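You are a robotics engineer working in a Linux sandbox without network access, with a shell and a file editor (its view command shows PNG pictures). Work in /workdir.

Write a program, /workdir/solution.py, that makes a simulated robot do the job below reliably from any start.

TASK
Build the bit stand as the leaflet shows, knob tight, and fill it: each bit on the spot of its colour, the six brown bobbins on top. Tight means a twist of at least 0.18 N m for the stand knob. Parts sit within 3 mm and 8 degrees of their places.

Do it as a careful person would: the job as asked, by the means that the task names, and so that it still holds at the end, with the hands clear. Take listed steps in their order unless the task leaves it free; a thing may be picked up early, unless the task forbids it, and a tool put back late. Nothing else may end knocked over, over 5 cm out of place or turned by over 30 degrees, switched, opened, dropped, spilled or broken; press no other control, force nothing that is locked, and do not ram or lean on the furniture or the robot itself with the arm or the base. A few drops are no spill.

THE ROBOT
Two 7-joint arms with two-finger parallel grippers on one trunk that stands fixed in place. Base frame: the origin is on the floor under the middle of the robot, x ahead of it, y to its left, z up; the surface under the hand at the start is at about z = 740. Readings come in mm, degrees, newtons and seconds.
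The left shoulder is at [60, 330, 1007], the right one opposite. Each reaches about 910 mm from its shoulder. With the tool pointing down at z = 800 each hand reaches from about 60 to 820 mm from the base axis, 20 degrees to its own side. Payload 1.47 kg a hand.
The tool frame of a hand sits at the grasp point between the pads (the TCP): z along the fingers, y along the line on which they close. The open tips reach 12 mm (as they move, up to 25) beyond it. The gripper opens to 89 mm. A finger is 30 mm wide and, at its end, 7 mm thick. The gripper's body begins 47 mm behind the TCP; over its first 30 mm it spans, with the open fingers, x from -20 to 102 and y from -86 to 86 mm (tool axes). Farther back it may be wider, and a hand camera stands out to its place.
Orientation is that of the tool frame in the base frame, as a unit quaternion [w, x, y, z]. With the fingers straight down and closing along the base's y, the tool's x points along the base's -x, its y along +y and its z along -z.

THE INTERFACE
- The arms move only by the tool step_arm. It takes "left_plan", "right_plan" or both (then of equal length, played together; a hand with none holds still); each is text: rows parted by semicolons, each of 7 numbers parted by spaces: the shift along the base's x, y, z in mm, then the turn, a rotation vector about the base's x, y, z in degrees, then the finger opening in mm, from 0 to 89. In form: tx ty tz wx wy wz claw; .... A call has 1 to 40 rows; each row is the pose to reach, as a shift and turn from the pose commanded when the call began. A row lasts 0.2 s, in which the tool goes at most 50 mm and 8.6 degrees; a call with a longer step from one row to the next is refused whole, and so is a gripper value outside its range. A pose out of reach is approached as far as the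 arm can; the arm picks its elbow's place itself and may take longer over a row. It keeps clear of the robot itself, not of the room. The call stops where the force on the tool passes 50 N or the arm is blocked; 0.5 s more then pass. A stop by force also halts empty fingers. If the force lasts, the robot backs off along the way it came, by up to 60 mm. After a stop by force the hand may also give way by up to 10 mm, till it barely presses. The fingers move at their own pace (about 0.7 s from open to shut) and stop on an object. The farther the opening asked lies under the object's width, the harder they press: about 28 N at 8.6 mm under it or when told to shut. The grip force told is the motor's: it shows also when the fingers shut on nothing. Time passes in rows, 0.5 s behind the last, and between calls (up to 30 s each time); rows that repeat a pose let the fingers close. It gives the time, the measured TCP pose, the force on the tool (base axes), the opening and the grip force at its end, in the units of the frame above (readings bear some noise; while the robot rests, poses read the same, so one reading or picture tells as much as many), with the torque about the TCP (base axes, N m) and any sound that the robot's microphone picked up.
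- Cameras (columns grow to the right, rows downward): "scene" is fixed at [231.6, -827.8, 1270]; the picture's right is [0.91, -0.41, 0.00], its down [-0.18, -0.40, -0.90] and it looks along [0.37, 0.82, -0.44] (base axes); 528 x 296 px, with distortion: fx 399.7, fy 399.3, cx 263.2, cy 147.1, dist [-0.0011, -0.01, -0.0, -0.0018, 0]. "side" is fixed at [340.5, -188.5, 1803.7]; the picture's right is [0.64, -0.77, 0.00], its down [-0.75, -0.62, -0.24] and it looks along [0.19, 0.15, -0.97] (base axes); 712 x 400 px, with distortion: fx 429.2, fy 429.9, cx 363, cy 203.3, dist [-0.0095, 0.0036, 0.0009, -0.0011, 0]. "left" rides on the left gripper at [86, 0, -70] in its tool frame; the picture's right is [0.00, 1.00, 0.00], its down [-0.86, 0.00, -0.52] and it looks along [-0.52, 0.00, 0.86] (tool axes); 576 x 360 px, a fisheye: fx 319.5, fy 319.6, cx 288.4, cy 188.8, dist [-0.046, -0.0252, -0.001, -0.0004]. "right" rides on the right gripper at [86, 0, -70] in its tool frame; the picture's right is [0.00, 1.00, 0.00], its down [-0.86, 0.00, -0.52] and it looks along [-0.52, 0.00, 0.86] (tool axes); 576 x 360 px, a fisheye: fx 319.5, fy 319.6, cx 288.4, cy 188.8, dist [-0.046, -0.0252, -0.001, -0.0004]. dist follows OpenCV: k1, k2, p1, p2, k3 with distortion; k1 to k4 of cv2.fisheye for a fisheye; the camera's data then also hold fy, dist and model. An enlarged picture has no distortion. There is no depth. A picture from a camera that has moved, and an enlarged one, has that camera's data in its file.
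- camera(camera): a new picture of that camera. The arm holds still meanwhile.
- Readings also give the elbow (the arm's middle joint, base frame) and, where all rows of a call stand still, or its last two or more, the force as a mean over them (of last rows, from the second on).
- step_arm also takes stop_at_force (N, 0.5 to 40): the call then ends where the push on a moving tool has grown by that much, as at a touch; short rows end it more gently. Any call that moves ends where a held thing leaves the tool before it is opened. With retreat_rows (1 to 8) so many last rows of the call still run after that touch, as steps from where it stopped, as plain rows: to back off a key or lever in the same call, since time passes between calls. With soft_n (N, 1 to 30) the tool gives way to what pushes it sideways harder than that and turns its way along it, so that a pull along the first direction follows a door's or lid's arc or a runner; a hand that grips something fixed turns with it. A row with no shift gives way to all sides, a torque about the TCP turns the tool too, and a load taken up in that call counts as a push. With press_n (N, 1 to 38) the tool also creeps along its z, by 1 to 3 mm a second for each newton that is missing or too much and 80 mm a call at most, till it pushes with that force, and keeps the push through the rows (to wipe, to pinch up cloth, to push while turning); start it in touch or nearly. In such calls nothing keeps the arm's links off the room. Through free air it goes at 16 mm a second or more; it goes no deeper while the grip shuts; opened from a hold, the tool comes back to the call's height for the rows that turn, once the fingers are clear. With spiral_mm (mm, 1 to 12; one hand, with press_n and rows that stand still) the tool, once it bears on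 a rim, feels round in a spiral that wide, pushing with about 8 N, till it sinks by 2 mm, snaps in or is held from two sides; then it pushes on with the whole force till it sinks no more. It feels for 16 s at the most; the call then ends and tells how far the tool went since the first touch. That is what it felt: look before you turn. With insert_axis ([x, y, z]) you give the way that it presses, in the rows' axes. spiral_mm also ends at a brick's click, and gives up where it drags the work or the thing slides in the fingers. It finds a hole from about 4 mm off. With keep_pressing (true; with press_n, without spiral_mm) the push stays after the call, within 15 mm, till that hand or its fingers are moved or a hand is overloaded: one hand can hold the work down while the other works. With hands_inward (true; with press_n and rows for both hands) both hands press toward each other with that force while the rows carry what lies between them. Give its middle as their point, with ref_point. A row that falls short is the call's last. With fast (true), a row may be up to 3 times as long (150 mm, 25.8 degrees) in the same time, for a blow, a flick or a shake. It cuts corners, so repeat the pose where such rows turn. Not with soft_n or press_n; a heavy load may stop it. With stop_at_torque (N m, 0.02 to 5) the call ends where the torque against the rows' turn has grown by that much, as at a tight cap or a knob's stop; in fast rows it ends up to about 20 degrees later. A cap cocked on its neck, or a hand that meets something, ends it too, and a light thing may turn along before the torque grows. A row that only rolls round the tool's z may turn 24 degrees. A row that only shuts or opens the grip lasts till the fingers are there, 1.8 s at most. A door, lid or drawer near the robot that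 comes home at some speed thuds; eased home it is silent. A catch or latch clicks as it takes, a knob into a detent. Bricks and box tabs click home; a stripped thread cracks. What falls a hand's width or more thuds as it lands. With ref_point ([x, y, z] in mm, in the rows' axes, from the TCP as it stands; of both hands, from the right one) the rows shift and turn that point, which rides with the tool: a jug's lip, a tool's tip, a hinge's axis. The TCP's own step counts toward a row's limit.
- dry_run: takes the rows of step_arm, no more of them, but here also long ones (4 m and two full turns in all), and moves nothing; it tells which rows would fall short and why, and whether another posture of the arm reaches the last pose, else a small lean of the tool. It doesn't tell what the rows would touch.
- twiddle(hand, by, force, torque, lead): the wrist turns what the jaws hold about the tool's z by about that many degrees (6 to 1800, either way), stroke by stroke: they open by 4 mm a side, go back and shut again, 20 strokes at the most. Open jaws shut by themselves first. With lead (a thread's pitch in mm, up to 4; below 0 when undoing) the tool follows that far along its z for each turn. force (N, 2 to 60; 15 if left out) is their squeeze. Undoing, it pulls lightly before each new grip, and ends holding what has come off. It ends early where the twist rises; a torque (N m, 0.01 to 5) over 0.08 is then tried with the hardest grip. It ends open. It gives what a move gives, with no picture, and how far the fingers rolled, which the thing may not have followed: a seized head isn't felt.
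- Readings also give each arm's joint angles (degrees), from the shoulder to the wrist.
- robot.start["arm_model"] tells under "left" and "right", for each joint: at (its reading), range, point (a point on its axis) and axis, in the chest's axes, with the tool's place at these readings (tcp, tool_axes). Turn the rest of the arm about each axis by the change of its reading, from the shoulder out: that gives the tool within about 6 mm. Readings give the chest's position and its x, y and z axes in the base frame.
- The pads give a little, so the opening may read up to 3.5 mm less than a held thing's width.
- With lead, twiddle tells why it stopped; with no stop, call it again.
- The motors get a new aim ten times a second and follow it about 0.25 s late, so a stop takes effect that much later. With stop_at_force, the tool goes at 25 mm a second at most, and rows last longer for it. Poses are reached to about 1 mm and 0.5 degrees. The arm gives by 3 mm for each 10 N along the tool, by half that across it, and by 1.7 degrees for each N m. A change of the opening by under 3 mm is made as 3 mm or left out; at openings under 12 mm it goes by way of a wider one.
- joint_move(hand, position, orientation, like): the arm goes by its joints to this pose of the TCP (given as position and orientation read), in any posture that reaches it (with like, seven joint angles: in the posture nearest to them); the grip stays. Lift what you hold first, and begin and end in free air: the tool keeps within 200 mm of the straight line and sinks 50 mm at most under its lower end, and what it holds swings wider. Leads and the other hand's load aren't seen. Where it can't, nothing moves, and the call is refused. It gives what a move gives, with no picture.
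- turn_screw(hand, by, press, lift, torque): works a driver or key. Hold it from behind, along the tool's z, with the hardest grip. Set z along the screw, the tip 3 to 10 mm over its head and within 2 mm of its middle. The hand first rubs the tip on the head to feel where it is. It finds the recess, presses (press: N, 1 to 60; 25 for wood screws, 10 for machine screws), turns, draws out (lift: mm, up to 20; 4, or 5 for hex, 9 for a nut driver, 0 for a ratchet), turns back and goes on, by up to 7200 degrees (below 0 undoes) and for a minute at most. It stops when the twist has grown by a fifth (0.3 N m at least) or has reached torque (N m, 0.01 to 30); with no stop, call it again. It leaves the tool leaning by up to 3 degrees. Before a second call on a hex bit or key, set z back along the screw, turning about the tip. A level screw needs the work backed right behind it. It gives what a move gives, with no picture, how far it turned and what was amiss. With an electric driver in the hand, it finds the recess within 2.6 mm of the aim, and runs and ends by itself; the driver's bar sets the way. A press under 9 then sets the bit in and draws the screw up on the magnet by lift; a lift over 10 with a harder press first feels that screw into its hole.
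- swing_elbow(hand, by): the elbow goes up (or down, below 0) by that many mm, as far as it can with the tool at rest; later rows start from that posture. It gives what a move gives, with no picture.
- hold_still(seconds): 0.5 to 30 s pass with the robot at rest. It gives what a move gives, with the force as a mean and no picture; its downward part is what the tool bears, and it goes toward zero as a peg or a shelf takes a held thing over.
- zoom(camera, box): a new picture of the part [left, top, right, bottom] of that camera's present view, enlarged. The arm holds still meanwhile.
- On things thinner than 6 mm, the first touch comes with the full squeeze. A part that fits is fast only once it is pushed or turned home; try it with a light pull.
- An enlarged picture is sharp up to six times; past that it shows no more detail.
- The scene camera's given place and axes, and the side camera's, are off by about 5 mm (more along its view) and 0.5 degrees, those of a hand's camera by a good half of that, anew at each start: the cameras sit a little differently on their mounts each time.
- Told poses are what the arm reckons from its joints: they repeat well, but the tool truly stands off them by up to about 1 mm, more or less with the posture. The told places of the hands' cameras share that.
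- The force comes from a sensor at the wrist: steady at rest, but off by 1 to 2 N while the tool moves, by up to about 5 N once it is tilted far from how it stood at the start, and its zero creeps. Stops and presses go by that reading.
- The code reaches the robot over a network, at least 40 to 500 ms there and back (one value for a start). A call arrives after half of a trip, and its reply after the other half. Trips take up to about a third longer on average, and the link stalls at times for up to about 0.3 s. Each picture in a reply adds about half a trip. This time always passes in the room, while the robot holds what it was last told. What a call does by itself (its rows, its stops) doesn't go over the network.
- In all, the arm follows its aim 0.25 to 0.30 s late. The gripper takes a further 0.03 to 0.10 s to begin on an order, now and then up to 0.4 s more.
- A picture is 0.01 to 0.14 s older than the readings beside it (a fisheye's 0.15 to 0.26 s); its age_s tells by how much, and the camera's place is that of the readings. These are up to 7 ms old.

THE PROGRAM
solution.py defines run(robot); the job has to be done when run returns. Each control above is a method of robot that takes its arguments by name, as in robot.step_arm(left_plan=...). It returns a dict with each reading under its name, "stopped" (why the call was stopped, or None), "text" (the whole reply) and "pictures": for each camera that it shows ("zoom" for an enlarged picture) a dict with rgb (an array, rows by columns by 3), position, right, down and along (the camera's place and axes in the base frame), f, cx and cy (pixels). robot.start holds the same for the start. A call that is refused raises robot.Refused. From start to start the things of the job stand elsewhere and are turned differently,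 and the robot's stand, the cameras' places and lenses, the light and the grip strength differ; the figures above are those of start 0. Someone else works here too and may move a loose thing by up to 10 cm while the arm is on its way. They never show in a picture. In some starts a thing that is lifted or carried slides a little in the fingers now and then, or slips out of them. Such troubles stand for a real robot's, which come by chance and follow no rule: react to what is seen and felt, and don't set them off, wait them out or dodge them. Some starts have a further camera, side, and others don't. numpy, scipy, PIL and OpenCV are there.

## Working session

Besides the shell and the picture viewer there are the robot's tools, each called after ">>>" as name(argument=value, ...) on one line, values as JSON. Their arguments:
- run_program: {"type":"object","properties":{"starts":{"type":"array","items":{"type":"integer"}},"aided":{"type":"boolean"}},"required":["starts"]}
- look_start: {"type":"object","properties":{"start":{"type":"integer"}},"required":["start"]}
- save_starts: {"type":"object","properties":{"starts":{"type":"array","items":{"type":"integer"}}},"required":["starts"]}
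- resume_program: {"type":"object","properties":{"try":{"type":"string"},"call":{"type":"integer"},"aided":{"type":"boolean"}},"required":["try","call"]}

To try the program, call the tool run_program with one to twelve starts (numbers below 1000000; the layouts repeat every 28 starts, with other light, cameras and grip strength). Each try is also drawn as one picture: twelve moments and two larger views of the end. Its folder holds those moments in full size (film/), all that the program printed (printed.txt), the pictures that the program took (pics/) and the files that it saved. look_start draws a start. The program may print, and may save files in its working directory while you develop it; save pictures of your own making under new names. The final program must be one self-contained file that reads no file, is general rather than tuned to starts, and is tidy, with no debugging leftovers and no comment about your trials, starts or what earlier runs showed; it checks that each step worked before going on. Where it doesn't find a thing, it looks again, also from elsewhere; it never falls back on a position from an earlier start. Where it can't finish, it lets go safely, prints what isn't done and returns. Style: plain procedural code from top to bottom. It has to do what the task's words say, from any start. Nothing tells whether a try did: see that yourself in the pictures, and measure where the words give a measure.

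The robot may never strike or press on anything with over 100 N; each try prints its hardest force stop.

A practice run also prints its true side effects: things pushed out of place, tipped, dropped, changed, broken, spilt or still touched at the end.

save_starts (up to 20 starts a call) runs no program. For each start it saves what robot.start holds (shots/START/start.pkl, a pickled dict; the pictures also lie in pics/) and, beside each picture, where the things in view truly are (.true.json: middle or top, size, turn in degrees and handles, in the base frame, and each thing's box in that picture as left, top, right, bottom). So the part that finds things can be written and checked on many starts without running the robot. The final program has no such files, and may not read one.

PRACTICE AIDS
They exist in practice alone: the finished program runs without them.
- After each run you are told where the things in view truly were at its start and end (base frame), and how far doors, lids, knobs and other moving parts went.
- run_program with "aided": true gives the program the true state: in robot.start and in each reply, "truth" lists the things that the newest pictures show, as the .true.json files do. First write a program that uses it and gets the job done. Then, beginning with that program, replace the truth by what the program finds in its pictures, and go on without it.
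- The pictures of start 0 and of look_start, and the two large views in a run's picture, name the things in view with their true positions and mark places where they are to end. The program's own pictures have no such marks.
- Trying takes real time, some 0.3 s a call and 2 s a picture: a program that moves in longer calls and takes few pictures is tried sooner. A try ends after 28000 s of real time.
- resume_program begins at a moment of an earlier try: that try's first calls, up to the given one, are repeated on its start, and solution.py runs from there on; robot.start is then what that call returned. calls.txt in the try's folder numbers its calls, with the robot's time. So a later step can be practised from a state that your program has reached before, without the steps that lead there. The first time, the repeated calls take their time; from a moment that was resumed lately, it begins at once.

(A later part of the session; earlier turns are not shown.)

View /workdir/tmp/m.png

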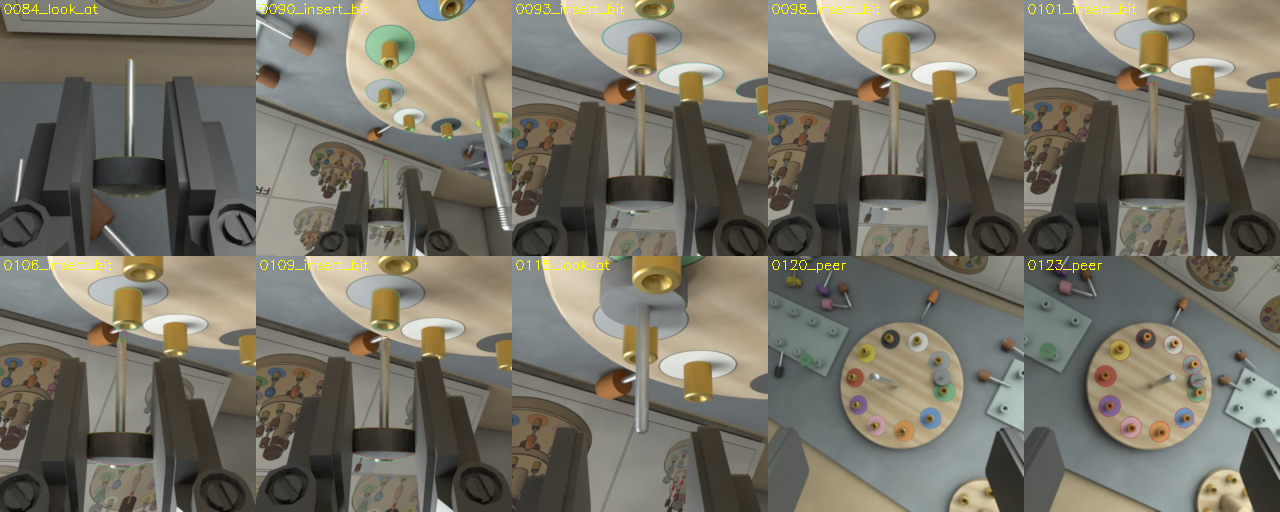

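```bash
cd /workdir; ls; wc -l src/*; cat opt.json
```

```text
__pycache__
bf.py
build.py
dd.py
dev.py
eng.py
exp1.py
exp2.py
kin.py
lg.py
lib0.py
main.py
mm.py
montage.py
off.py
opt.json
ov.py
pics
runs
shots
solution.py
src
start0
t1.py
t10.py
t11.py
t12.py
t13.py
t14.py
t15.py
t16.py
t17.py
t18.py
t19.py
t2.py
t20.py
t21.py
t3.py
t4.py
t5.py
t6.py
t7.py
t8.py
t9.py
t_base.py
t_kin.py
t_prof.py
t_surv.py
tmp
trial.py
  106 src/a_head.py
  197 src/b_arm.py
  175 src/c_eye.py
   84 src/d_models.py
  302 src/e_scene.py
  193 src/f_survey.py
  300 src/g_plan.py
  396 src/h_act.py
  113 src/i_job.py
 1866 total
{"real": 3600, "setbacks": 8}
```

```bash
cd /workdir; cat src/a_head.py src/b_arm.py
```

```text
"""Builds the bit stand and fills it. Lengths are in mm, angles in degrees, poses are (position, rotation matrix)."""
from types import SimpleNamespace as Record

import cv2
import numpy as np
from scipy.optimize import least_squares
from scipy.spatial.transform import Rotation

cv2.setNumThreads(1)

HANDS = ("left", "right")
UP = np.array([0.0, 0.0, 1.0])
TABLE = 740.0
CRUISE = 975.0  # height of the TCP for long moves

rig = Record()  # the robot, its latest readings and its calibration
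world = Record()  # what is known about the things on the table


class Setback(Exception):
    """A step did not work out; its caller looks again and repeats it."""


class Surprise(Setback):
    """The stand, or something else in the hand's way, is not where it was thought to be."""


# ---------------------------------------------------------------- geometry

def length(v):
    return np.linalg.norm(v, axis=-1)


def unit(v):
    v = np.asarray(v, float)
    return v / np.maximum(length(v), 1e-9)[..., None]


def turn(vector):
    return Rotation.from_rotvec(np.array(vector, float), degrees=True).as_matrix()


def turn_between(old, new):
    return Rotation.from_matrix(new @ np.swapaxes(old, -1, -2)).as_rotvec(degrees=True)


def spin(angle):
    return turn(np.multiply.outer(angle, UP))


def heading(angle):
    return spin(angle)[..., 0]


def azimuth(v):
    return np.degrees(np.arctan2(v[..., 1], v[..., 0]))


def wrap(angle, period=360.0):
    return (angle + period / 2) % period - period / 2


def flat(v):
    return np.asarray(v, float) * [1, 1, 0]


def at_height(point, z):
    return flat(point) + z * UP


def frame(z, x=(1, 0.12, 0.05)):
    """The rotation with this z axis whose x axis is nearest to x."""
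    z = unit(z)
    x = unit(x - z * np.sum(z * x, -1, keepdims=True))
    return np.stack([x, np.cross(z, x), z], -1)


def ring(radius, z, centre=(0, 0), count=32):
    return radius * heading(np.arange(count) * 360 / count) + [centre[0], centre[1], z]


def solid(profile, centre=(0, 0), count=32):
    """Points on a convex turned body; the profile lists (height, radius)."""
    return np.vstack([ring(radius, z, centre, count) for z, radius in profile])


def changed(record, **fields):
    return Record(**{**vars(record), **fields})


def placed(thing, points):
    """Points of a thing's own frame in the frame that its pose is given in."""
    return points @ thing.R.T + thing.p


def within(p, R, thing):
    """The thing with its pose given in the frame (p, R)."""
    return changed(thing, p=(thing.p - p) @ R, R=R.T @ thing.R)


def out_of(p, R, thing):
    return changed(thing, p=p + R @ thing.p, R=R @ thing.R)


def grid(*axes):
    return np.stack(np.meshgrid(*axes, indexing="ij"), -1)


# ---------------------------------------------------------------- arms

def connect(robot):
    start = robot.start
    rig.robot, rig.readings, rig.grip, rig.busy = robot, dict(start), None, None
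    rig.claw = {hand: min(start[hand + "_grip_width"], 89) for hand in HANDS}
    rig.lens = {hand: start["pictures"].get(hand) or robot.camera(camera=hand)["pictures"][hand] for hand in HANDS}
    rig.offset = {hand: np.zeros(6) for hand in HANDS}
    rig.wood = {hand: np.array([0.14, -0.25]) for hand in HANDS}
    rig.arm = {}
    chest, chest_axes = np.array(start["chest position"]), np.array(start["chest axes"])
    for hand in HANDS:
        model = start["arm_model"][hand]
        rig.arm[hand] = Record(
            at=np.array(model["at"]), range=np.array(model["range"]), points=chest + model["point"] @ chest_axes,
            axes=unit(model["axis"] @ chest_axes), tcp=chest + model["tcp"] @ chest_axes,
            tool=(model["tool_axes"] @ chest_axes).T)


def shoulder(hand):
    return rig.arm[hand].points[0]


def side_of(hand):
    return 1 if hand == "left" else -1


def other(hand):
    return "left" if hand == "right" else "right"


def pose(hand):
    w, x, y, z = rig.readings[hand + "_orientation"]
    return np.array(rig.readings[hand + "_position"], float), Rotation.from_quat([x, y, z, w]).as_matrix()


def opening(hand):
    return rig.readings[hand + "_grip_width"]


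def forward(hand, joints):
    """For rows of joint angles: the tool's poses, and a point and an axis for every joint."""
    arm = rig.arm[hand]
    turns = turn(((joints - arm.at)[..., None] * arm.axes).reshape(-1, 3)).reshape(-1, 7, 3, 3)
    R, shift = np.tile(np.eye(3), (len(joints), 1, 1)), 0
    points, axes = [], []
    for i in range(7):
        points.append(R @ arm.points[i] + shift)
        axes.append(R @ arm.axes[i])
        R = R @ turns[:, i]
        shift = points[i] - R @ arm.points[i]
    return R @ arm.tcp + shift, R @ arm.tool, np.stack(points, 1), np.stack(axes, 1)


def postures(hand, p, R):
    """Elbow-up joint angles for rows of tool poses, and how many degrees each leaves to spare (below 0: out of reach)."""
    arm = rig.arm[hand]
    p, R = np.reshape(p, (-1, 3)), np.reshape(R, (-1, 3, 3))
    joints = np.tile([0.0, 15, 0, 100, 0, 55, 0], (len(p), 1))
    joints[:, 0] = arm.axes[0, 2] * azimuth(p - 247 * R[:, :, 2] - shoulder(hand))
    stiffness = np.array([0, 0, 0.3, 0, 0.1, 0])
    for i in range(32):
        tcp, tool, points, axes = forward(hand, joints)
        miss = np.hstack([(p - tcp) / 300, np.cross(tool[:, :, 2], R[:, :, 2])])
        swing = np.cross(tool[:, None, :, 2], np.cross(axes, tool[:, None, :, 2]))
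        J = np.concatenate([np.cross(axes, tcp[:, None] - points) / 300, swing], 2)[:, :6]
        JJ = J @ J.transpose(0, 2, 1)
        pull = -np.radians(joints[:, :6]) * stiffness * (i < 24)
        wish = J @ miss[..., None] + 1e-3 * pull[..., None]
        change = np.degrees(np.linalg.solve(JJ + 1e-3 * np.eye(6), wish)[..., 0])
        joints[:, :6] += change * np.minimum(1, 20 / (np.abs(change).max(1, keepdims=True) + 1e-9))
    tcp, tool, points, axes = forward(hand, joints)
    joints[:, 6] = np.sum(turn_between(tool, R) * axes[:, 6], 1)
    spare = np.minimum(joints - arm.range[:, 0], arm.range[:, 1] - joints).min(1)
    elbow, wrist = ((points[:, i] - shoulder(hand)) * [1, side_of(hand), 1] for i in (3, 5))
    behind = np.where(elbow[:, 0] < 30, 32 - elbow[:, 1], 99)  # the elbow stays off what is behind and beside the shoulder
    across = (wrist[:, 1] + 580) / 3  # and the wrist off the other arm
    spare = np.min([spare, joints[:, 3] - 27, behind, across], 0)
    missed = (length(p - tcp) > 1) | (np.sum(tool[:, :, 2] * R[:, :, 2], 1) < 0.9999)
    return joints, np.where(missed, -99, spare)


def command(name, **arguments):
    try:
        reply = getattr(rig.robot, name)(**arguments)
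    except rig.robot.Refused as refusal:
        raise Setback(f"{name} was refused: {refusal}")
    rig.readings.update(reply)
    return reply


def play(hand, rows, **options):
    """Plays rows of (shift, turn) at the present opening; tells why the call stopped, if it did."""
    plan = "; ".join(" ".join(f"{v:.3f}" for v in [*row, rig.claw[hand]]) for row in rows)
    stopped = command("step_arm", **{hand + "_plan": plan}, **options)["stopped"]
    if stopped and "left the tool" in stopped:
        raise Setback("the part slipped out of the fingers")
    return stopped


def arrive(hand, p, stopped):
    if stopped or length(pose(hand)[0] - p) > 6:
        raise Surprise(f"the {hand} hand did not get where it was sent")


def rows_to(hand, p, R=None, stride=40.0):
    p0, R0 = pose(hand)
    whole = np.r_[p - p0, np.zeros(3) if R is None else turn_between(R0, R)]
    count = int(np.clip(np.ceil(max(length(whole[:3]) / stride, length(whole[3:]) / 8)), 1, 40))
    return np.outer(np.arange(1, count + 1) / count, whole)


def glide(hand, p, R=None, **options):
    """Moves the tool along a straight line."""
    arrive(hand, p, play(hand, rows_to(hand, p, R), **options))


def nudge(hand, shift, **options):
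    glide(hand, pose(hand)[0] + shift, **options)


def feel_down(hand, depth, force=3, **options):
    """Lowers the tool till it touches; tells how far it went."""
    before = pose(hand)[0]
    play(hand, rows_to(hand, before - depth * UP, stride=max(2, depth / 12)), stop_at_force=force, **options)
    return (before - pose(hand)[0])[2]


def set_claw(hand, width):
    rig.claw[hand] = float(np.clip(width, 0, 89))
    play(hand, np.zeros((3, 6)))


def swing(hand, goal, p=None, R=None, splits=3):
    """Goes to a posture by the joints. Where the tool would sag or stray on the way, goes by a raised halfway posture."""
    path = np.linspace(rig.readings[hand + "_joint angles"], goal, 11)
    tcps, tools = forward(hand, path)[:2]
    strays = tcps - np.linspace(tcps[0], tcps[-1], 11)
    if splits == 0 or (strays[:, 2].min() > -30 and length(strays).max() < 150):
        x, y, z, w = Rotation.from_matrix(tools[-1] if R is None else R).as_quat().tolist()
        position = (tcps[-1] if p is None else p).tolist()
        try:
            stopped = command("joint_move", hand=hand, position=position, orientation=[w, x, y, z], like=goal.tolist())["stopped"]
        except Setback:
            if splits == 0:
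                raise
        else:
            if stopped:
                raise Setback(f"the {hand} arm was stopped on its way")
            return
    halfways = path[5] + np.outer(np.arange(-20, 21), [0, 0.6, 0, 0.8, 0, 0, 0])
    swing(hand, halfways[np.abs(forward(hand, halfways)[0][:, 2] - tcps[[0, -1], 2].mean() - 15).argmin()], splits=splits - 1)
    swing(hand, goal, p, R, splits - 1)


def joint_move(hand, p, R):
    joints, spare = postures(hand, p, R)
    if spare[0] < 3:
        raise Setback(f"a pose is out of the {hand} arm's reach")
    swing(hand, joints[0], p, R)


def above(hand, p, R, share=1.0):
    """The point at this share of the way from a pose up to cruising height; nearer to the shoulder where the arm would be stretched."""
    top = p + share * np.maximum(CRUISE - p[..., 2:], 0) * UP
    low, high = (point - 247 * R[..., 2] - shoulder(hand) for point in (p, top))
    return top - np.clip(length(high) - np.maximum(length(low), 700), 0, 40)[..., None] * unit(flat(high))


def climb(hand, p, R, shares, **options):
    """Follows the way up from a pose, or down to it."""
    points = np.array([above(hand, p, R, share) for share in shares])
    arrive(hand, points[-1], play(hand, np.c_[points - pose(hand)[0], 0 * points], **options))


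def rise(hand):
    if pose(hand)[0][2] < CRUISE - 15:
        climb(hand, *pose(hand), np.linspace(0, 1, 7)[1:])


def park(hand):
    p = np.array([420, 500 * side_of(hand), 1020])
    if length(pose(hand)[0] - p) > 20:
        rise(hand)
        joint_move(hand, p, frame([0.5, 0, -0.86], UP))


def travel(hand, p, R):
    """Goes up, over and carefully down to a pose, with the other arm out of the way unless it is at work."""
    if rig.busy != other(hand):
        park(other(hand))
    rise(hand)
    joint_move(hand, above(hand, p, R), R)
    if p[2] < CRUISE - 1:
        climb(hand, p, R, np.linspace(1, 0, 7)[1:], stop_at_force=5)
```

```bash
cd /workdir; cat src/c_eye.py src/d_models.py
```

```text
# ---------------------------------------------------------------- hand cameras

CAMERA_AT = np.array([86.3, 0.0, -69.8])
CAMERA_AXES = frame([-0.517, 0, 0.856], [0, 1, 0])


def camera_pose(eye, target, outward):
    """The tool pose that puts the camera at eye, looking at target, with the fingers on the side opposite to outward."""
    along = unit(target - eye)
    R = frame(along, np.cross(along, outward)) @ CAMERA_AXES.T
    return eye - R @ CAMERA_AT, R


def look(hand, target, span, wait=0.6):
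    """An enlarged picture that shows about span mm around the target."""
    if wait:
        command("hold_still", seconds=wait)
    p, R = pose(hand)
    lens = rig.lens[hand]
    x, y, z = ray = (R.T @ (target - p) - CAMERA_AT - rig.offset[hand][:3]) @ CAMERA_AXES
    angle = np.arctan2(np.hypot(x, y), z)
    radius = lens["f"] * angle * (1 + lens["dist"][0] * angle ** 2 + lens["dist"][1] * angle ** 4)
    half = int(np.clip(lens["f"] * np.arctan(span / 2 / length(ray)), 40, 170))
    height, width = lens["rgb"].shape[:2]
    middle = np.clip([lens["cx"], lens["cy"]] + radius * unit([x, y]), half, [width - half, height - half])
    u, v = (int(c) for c in middle)
    picture = command("zoom", camera=hand, box=[u - half, v - half, u + half, v + half])["pictures"]["zoom"]
    return view_of(picture, hand)


def view_of(picture, hand):
    image = np.log(cv2.GaussianBlur(picture["rgb"].astype(np.float32), (0, 0), 0.9) + 12)
    tool = frame(picture["along"], np.array(picture["right"])) @ CAMERA_AXES.T
    view = mounted(Record(hand=hand, image=image, level=np.median(image[::8, ::8].mean(2)), f=picture["f"], tool=tool,
                          centre=np.array([picture["cx"], picture["cy"]]), tcp=picture["position"] - tool @ CAMERA_AT))
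    clear = np.ones(image.shape[:2], np.uint8)
    for points, _ in finger_shape(opening(hand)):
        finger = np.vstack([points, points + [0, 10 * np.sign(points[0, 1]), -30]])
        cv2.fillConvexPoly(clear, cv2.convexHull(project(view, view.tcp + finger @ tool.T).astype(np.int32)), 0)
    view.clear = cv2.erode(clear, np.ones((5, 5)))
    return view


def mounted(view, offset=None):
    """The view from a camera that sits off its told place by a shift and a turn in the tool's axes."""
    offset = rig.offset[view.hand] if offset is None else offset
    return changed(view, eye=view.tcp + view.tool @ (CAMERA_AT + offset[:3]), axes=(view.tool @ turn(offset[3:]) @ CAMERA_AXES).T)


def project(view, points):
    c = (points - view.eye) @ view.axes.T
    return c[..., :2] / np.maximum(c[..., 2:], 1) * view.f + view.centre


def inside(view, pixels, margin=3):
    """Whether pixels lie in the picture and clear of the fingers."""
    nearest = np.clip(pixels, margin, np.array(view.clear.shape[::-1]) - 1 - margin)
    return (nearest == pixels).all(-1) & (view.clear[nearest[..., 1].astype(int), nearest[..., 0].astype(int)] > 0)


def sample(image, pixels):
    pixels = pixels.astype(np.float32)
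    return cv2.remap(image, pixels[..., 0], pixels[..., 1], cv2.INTER_LINEAR, borderMode=cv2.BORDER_REPLICATE)


# ---------------------------------------------------------------- fitting a shape's outline to pictures
# A shape is a list of convex parts (points, rank). A part of rank above 0 hides the outlines of parts of no higher rank.

def hull(view, points):
    pixels = project(view, points)
    order = cv2.convexHull(pixels.astype(np.float32), returnPoints=False)[:, 0]
    order = np.append(order, order[0])
    sides = np.diff(pixels[order], axis=0)
    return Record(points=points[order], pixels=pixels[order], sides=length(sides) + 1e-9, normals=unit(sides[:, ::-1] * [1, -1]),
                  low=pixels.min(0), high=pixels.max(0))


def covers(part, pixels):
    return (pixels @ part.normals.T - np.sum(part.pixels[:-1] * part.normals, 1)).max(1) < 1.5


def outline(view, shape, p, R, screens=()):
    """Points along a shape's visible outline, denser where it bends, and its normals in the picture. Screens stand before it."""
    parts = [(hull(view, points @ R.T + p), rank) for points, rank in shape]
    blocks = parts + [(hull(view, points), np.inf) for points in screens]
    found_points, found_normals = [], []
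    for part, rank in parts:
        bends = length(np.roll(part.normals, 1, 0) - np.roll(part.normals, -1, 0))
        weights = part.sides + bends * part.sides.sum() / 30
        ends = np.cumsum(weights)
        along = np.arange(1, ends[-1], max(3, ends[-1] / 300))
        k = np.searchsorted(ends, along)
        share = ((ends[k] - along) / weights[k])[:, None]
        points = part.points[k] * share + part.points[k + 1] * (1 - share)
        pixels = project(view, points)
        keep = inside(view, pixels)
        for block, block_rank in blocks:
            if block is not part and block_rank >= max(rank, 1) and (block.low < part.high).all() and (block.high > part.low).all():
                keep &= ~covers(block, pixels)
        found_points.append(points[keep])
        found_normals.append(part.normals[k][keep])
    return np.vstack(found_points), np.vstack(found_normals)


def edge_profiles(view, points, normals, reach):
    """How clear (0 to 1) an edge along the outline is, at every half pixel across it."""
    steps = np.arange(-reach - 1, reach + 1.01, 0.5)
    line = project(view, points)[:, None] + steps[None, :, None] * normals[:, None]
    tangents = (normals[:, ::-1] * [1, -1])[:, None]
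    before, here, after = (sample(view.image, line + k * tangents) for k in (-1.5, 0, 1.5))
    mean = (before + here + after) / 3
    strength = np.maximum(length(mean[:, 4:] - mean[:, :-4]) / 2 - 0.7 * length(after - before)[:, 2:-2] / 3, 0)
    return strength / (strength + 0.04)


def outline_motion(view, points, normals, pivot):
    """The pixels that outline points move along their normals for each mm of shift and degree of turn."""
    c = (points - view.eye) @ view.axes.T
    gain = np.c_[normals, -np.sum(normals * c[:, :2], 1) / c[:, 2]] * (view.f / c[:, 2:]) @ view.axes
    return np.c_[gain, np.radians(np.cross(points - pivot, gain))]


def profile_at(profiles, offsets):
    rows, width = profiles.shape
    columns = np.clip(np.rint(offsets * 2 + (width - 1) / 2).astype(np.int32), 0, width - 1)
    return profiles.ravel()[columns + np.arange(rows) * width]


def nearest_edges(profiles, offsets):
    rows, width = np.arange(len(profiles)), profiles.shape[1]
    steps = (np.arange(width) - (width - 1) / 2) / 2
    k = np.clip((profiles * np.exp(-0.5 * ((steps - offsets[:, None]) / 1.5) ** 2)).argmax(1), 2, width - 3)
    for _ in range(2):
        left, here, right = profiles[rows, k - 1], profiles[rows, k], profiles[rows, k + 1]
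        k = np.clip(k + (right > here) - (left > np.maximum(here, right)), 2, width - 3)
    left, here, right = profiles[rows, k - 2], profiles[rows, k], profiles[rows, k + 2]
    return steps[k] + np.clip(0.5 * (left - right) / np.minimum(left - 2 * here + right, -1e-4), -0.5, 0.5), here


def freedom(shifts=(0, 0, 0), turns=(0, 0, 0), axes=np.eye(3)):
    """The ways in which a fit may change a pose, each by its likely amount, along and about the given axes."""
    return np.array([np.r_[axes[:, i] * s, 0, 0, 0] for i, s in enumerate(shifts) if s]
                    + [np.r_[0, 0, 0, axes[:, i] * a] for i, a in enumerate(turns) if a])


def fit(views, shape, p, R, ways, screens=(), scales=(1, 0.3, 0.1)):
    """The pose near (p, R) in which the shape's outline lies best on edges in all views, and how well it does (0 to 1)."""
    chance = np.random.default_rng(0)
    total, score = np.zeros(len(ways)), 0.0
    for scale in scales:
        traces = [(view, *outline(view, shape, p, R, screens)) for view in views]
        if sum(len(points) for _, points, _ in traces) < 20:
            return p, R, 0.0
        motion = np.vstack([outline_motion(*trace, p) for trace in traces]) @ ways.T
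        reach = int(np.clip(2.5 * scale * length(motion).max() + 3, 5, 80))
        profiles = np.vstack([edge_profiles(*trace, reach) for trace in traces if len(trace[1])])
        some = slice(None, None, max(1, len(motion) // 250))
        change, spread = np.zeros(len(ways)), np.eye(len(ways)) * scale ** 2
        blur = scale * np.sqrt(np.mean(length(motion) ** 2))
        while blur > 0.7:
            blurred = cv2.GaussianBlur(profiles[some], (0, 0), sigmaX=max(0.6 * blur, 1), sigmaY=0.01)
            trials = np.vstack([change, chance.multivariate_normal(change, spread, 500)])
            merit = profile_at(blurred, trials @ motion[some].T).mean(1) - 0.003 * length(trials + total) ** 2
            best = trials[np.argsort(-merit)[:25]]
            change, spread, blur = best[:5].mean(0), 0.6 * np.cov(best.T) + 0.25 * spread, 0.62 * blur
        for _ in range(3):
            edges, clarity = nearest_edges(profiles, motion @ change)
            weight = clarity ** 2 / (1 + ((edges - motion @ change) / 0.7) ** 2)
            change = np.linalg.solve(motion.T @ (weight[:, None] * motion) + np.eye(len(ways)), motion.T @ (weight * edges) - total)
        total += change
        p, R = p + change @ ways[:, :3], turn(change @ ways[:, 3:]) @ R
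        score = float(profile_at(profiles, motion @ change).mean())
    return p, R, score


# ---------------------------------------------------------------- shapes of the parts and of the hand
# Every part is a turned body. Its frame sits on its axis at its waist, with z upward as assembled.

SHANK = 1.45  # radius
HEADS = {  # (height above the shank's tip, radius)
    "grey": [(32, 11), (39, 11), (41, 3)],
    "green": [(30, 5.4), (42, 9.7)],
    "blue": [(36.1 + 7.9 * np.sin(a), 7.9 * np.cos(a)) for a in np.radians(np.arange(-75, 91, 15))],
    "orange": [(28, 6.5), (38, 6.5), (41.5, 5.9), (44.5, 4.5), (48, 1.3)],
    "pink": [(30, 8), (42, 8), (42.7, 3)],
    "purple": [(32, 9.5), (34, 11), (39, 11), (41, 9.5)],
    "red": [(31, 10.1), (42, 10.1)],
    "yellow": [(33, 11.1), (41, 11.1)],
    "black": [(27.1, 6), (42.3, 6), (47.1, 2.8)],
    "white": [(28, 7), (36, 7), (48, 1.4)],
    "brown": [(29.1, 6.5), (42, 6.5)],
}
LOWER_BITS = ("grey", "green", "blue", "orange", "pink", "purple", "red", "yellow", "black", "white")  # the leaflet's order
SPOTS = ("white", "black", "yellow", "red", "purple", "pink", "orange", "blue", "green", "grey")  # anticlockwise from above
BASE_RADIUS, BASE_THICKNESS, SOCKET_HEIGHT, ROD_HEIGHT, THREAD_PITCH = 90.0, 21.3, 12.3, 98.5, 1.5
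MAT_THICKNESS, RACK_THICKNESS = 9.0, 4.0
BASE_SOCKETS = ring(66, 0, count=10)
TIER_SOCKETS = ring(34.3, 11, count=6)
SEATS = {"spacer": 0.0, "tier": 30.0, "knob": 87.7}  # heights above the base's top

SHANK_PROFILE = [(0, 0.65), (0.4, 1.15), (1.2, SHANK)]
PROFILES = {colour: [SHANK_PROFILE + [(head[0][0], SHANK)], head] for colour, head in HEADS.items()}
PROFILES["spacer"] = [[(0, 14.5), (0.5, 15), (29.5, 15), (30, 14.5)]]
PROFILES["tier"] = [[(0, 45), (11, 45)], [(11, 10.9), (57.7, 10.9)]]
PROFILES["knob"] = [[(0, 11.2), (18.3, 11.2)], [(18.3, 15.1), (28, 15.1), (33.5, 9)]]
FACES = {  # circles on the end faces: (the way they face, height, radius)
    "spacer": [(1, 30, 14.5), (1, 30, 5.2), (-1, 0, 14.5), (-1, 0, 5.2)],
    "tier": [(1, 57.7, 10.9), (1, 57.7, 5)],
    "knob": [(1, 33.5, 9), (-1, 0, 11.2), (-1, 0, 4.2)],
}
WAIST = {"grey": 35.5, "green": 40.5, "blue": 36.1, "orange": 34, "pink": 36, "purple": 36.5, "red": 36.5, "yellow": 37,
         "black": 34.7, "white": 32.5, "brown": 35.5, "spacer": 15, "tier": 46, "knob": 23}  # height at which a part is gripped
PROFILES = {kind: [np.array(profile) - [WAIST[kind], 0] for profile in profiles] for kind, profiles in PROFILES.items()}
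SHADES = {"grey": (-0.6, 0.25), "white": (0.25, 2), "black": (-3, -0.55), "brown": (-1.2, 0.5), "spacer": (-3, 0.1), "knob": (-3, 0.1)}
TINTS = {"grey": (-0.17, 0.24), "green": (-0.6, -0.12), "blue": (-0.51, 0.62), "orange": (0.36, -0.37), "pink": (0.26, 0.33),
         "purple": (0.17, 0.76), "red": (0.7, 0.1), "yellow": (0.01, -0.79), "black": (-0.17, 0.26), "white": (-0.15, 0.19),
         "brown": (0.22, -0.09), "spacer": (0.16, 0.03), "knob": (0.16, 0.03)}  # log red and blue over green, against the base's wood


def socket_shape(foot):
    top = foot[2] + SOCKET_HEIGHT
    return [(solid([(foot[2], 4.9), (top - 0.5, 4.9), (top, 4.4)], foot, 20), 2), (ring(3.05, top, foot, 20), 3)]


def sockets_shape(feet):
    return [part for foot in feet for part in socket_shape(foot)]


def slab(size, z):
    return grid([-size[0] / 2, size[0] / 2], [-size[1] / 2, size[1] / 2], [z]).reshape(-1, 3)


SHAPES = {kind: [(solid(profile), rank + 1) for rank, profile in enumerate(profiles)] for kind, profiles in PROFILES.items()}
SHAPES["tier"] += sockets_shape(TIER_SOCKETS - WAIST["tier"] * UP)
BASE_SHAPE = [(ring(14.4, 0, foot), 0) for foot in BASE_SOCKETS] + sockets_shape(BASE_SOCKETS)
ROD_SHAPE = [(solid([(0, 4), (ROD_HEIGHT - 1, 4), (ROD_HEIGHT, 3)]), 3)]
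MAT_SIZE, LEAFLET_SIZE, LEAFLET_LEAN = (310, 761), (297, 420), 20
RACKS = [((88, 204), grid([-26.8, 26.8], np.arange(-2, 3) * 42.3, [0]).reshape(-1, 3)),  # size, posts
         ((82, 115), grid([-24.7, 24.7], np.arange(-1, 2) * 42.4, [0]).reshape(-1, 3))]


def finger_drop(width):
    """How much less far the fingers reach at this opening than when nearly shut."""
    return 54.9 - np.sqrt(55 ** 2 - (width / 2 - 9) ** 2)


def finger_shape(width):
    shape = []
    for half, inner, outer, back, front, corner in ((15, 0, 2, -13.5, 23.5, 3), (16, 2, 7, -15.5, 25, 4)):
        arc = corner * heading(np.arange(0, 91, 22.5))[:, :2]
        quarter = arc + [half - corner, (front - back) / 2 - corner]
        rim = np.vstack([quarter * signs for signs in ((1, 1), (1, -1), (-1, 1), (-1, -1))])
        rim[:, 1] += (front + back) / 2 - finger_drop(width)
        for side in (-1, 1):
            faces = [np.insert(rim, 1, side * (width / 2 + y), 1) for y in (inner, outer)]
            shape.append((np.vstack(faces), 2 if inner == 0 else 1))
    return shape
```

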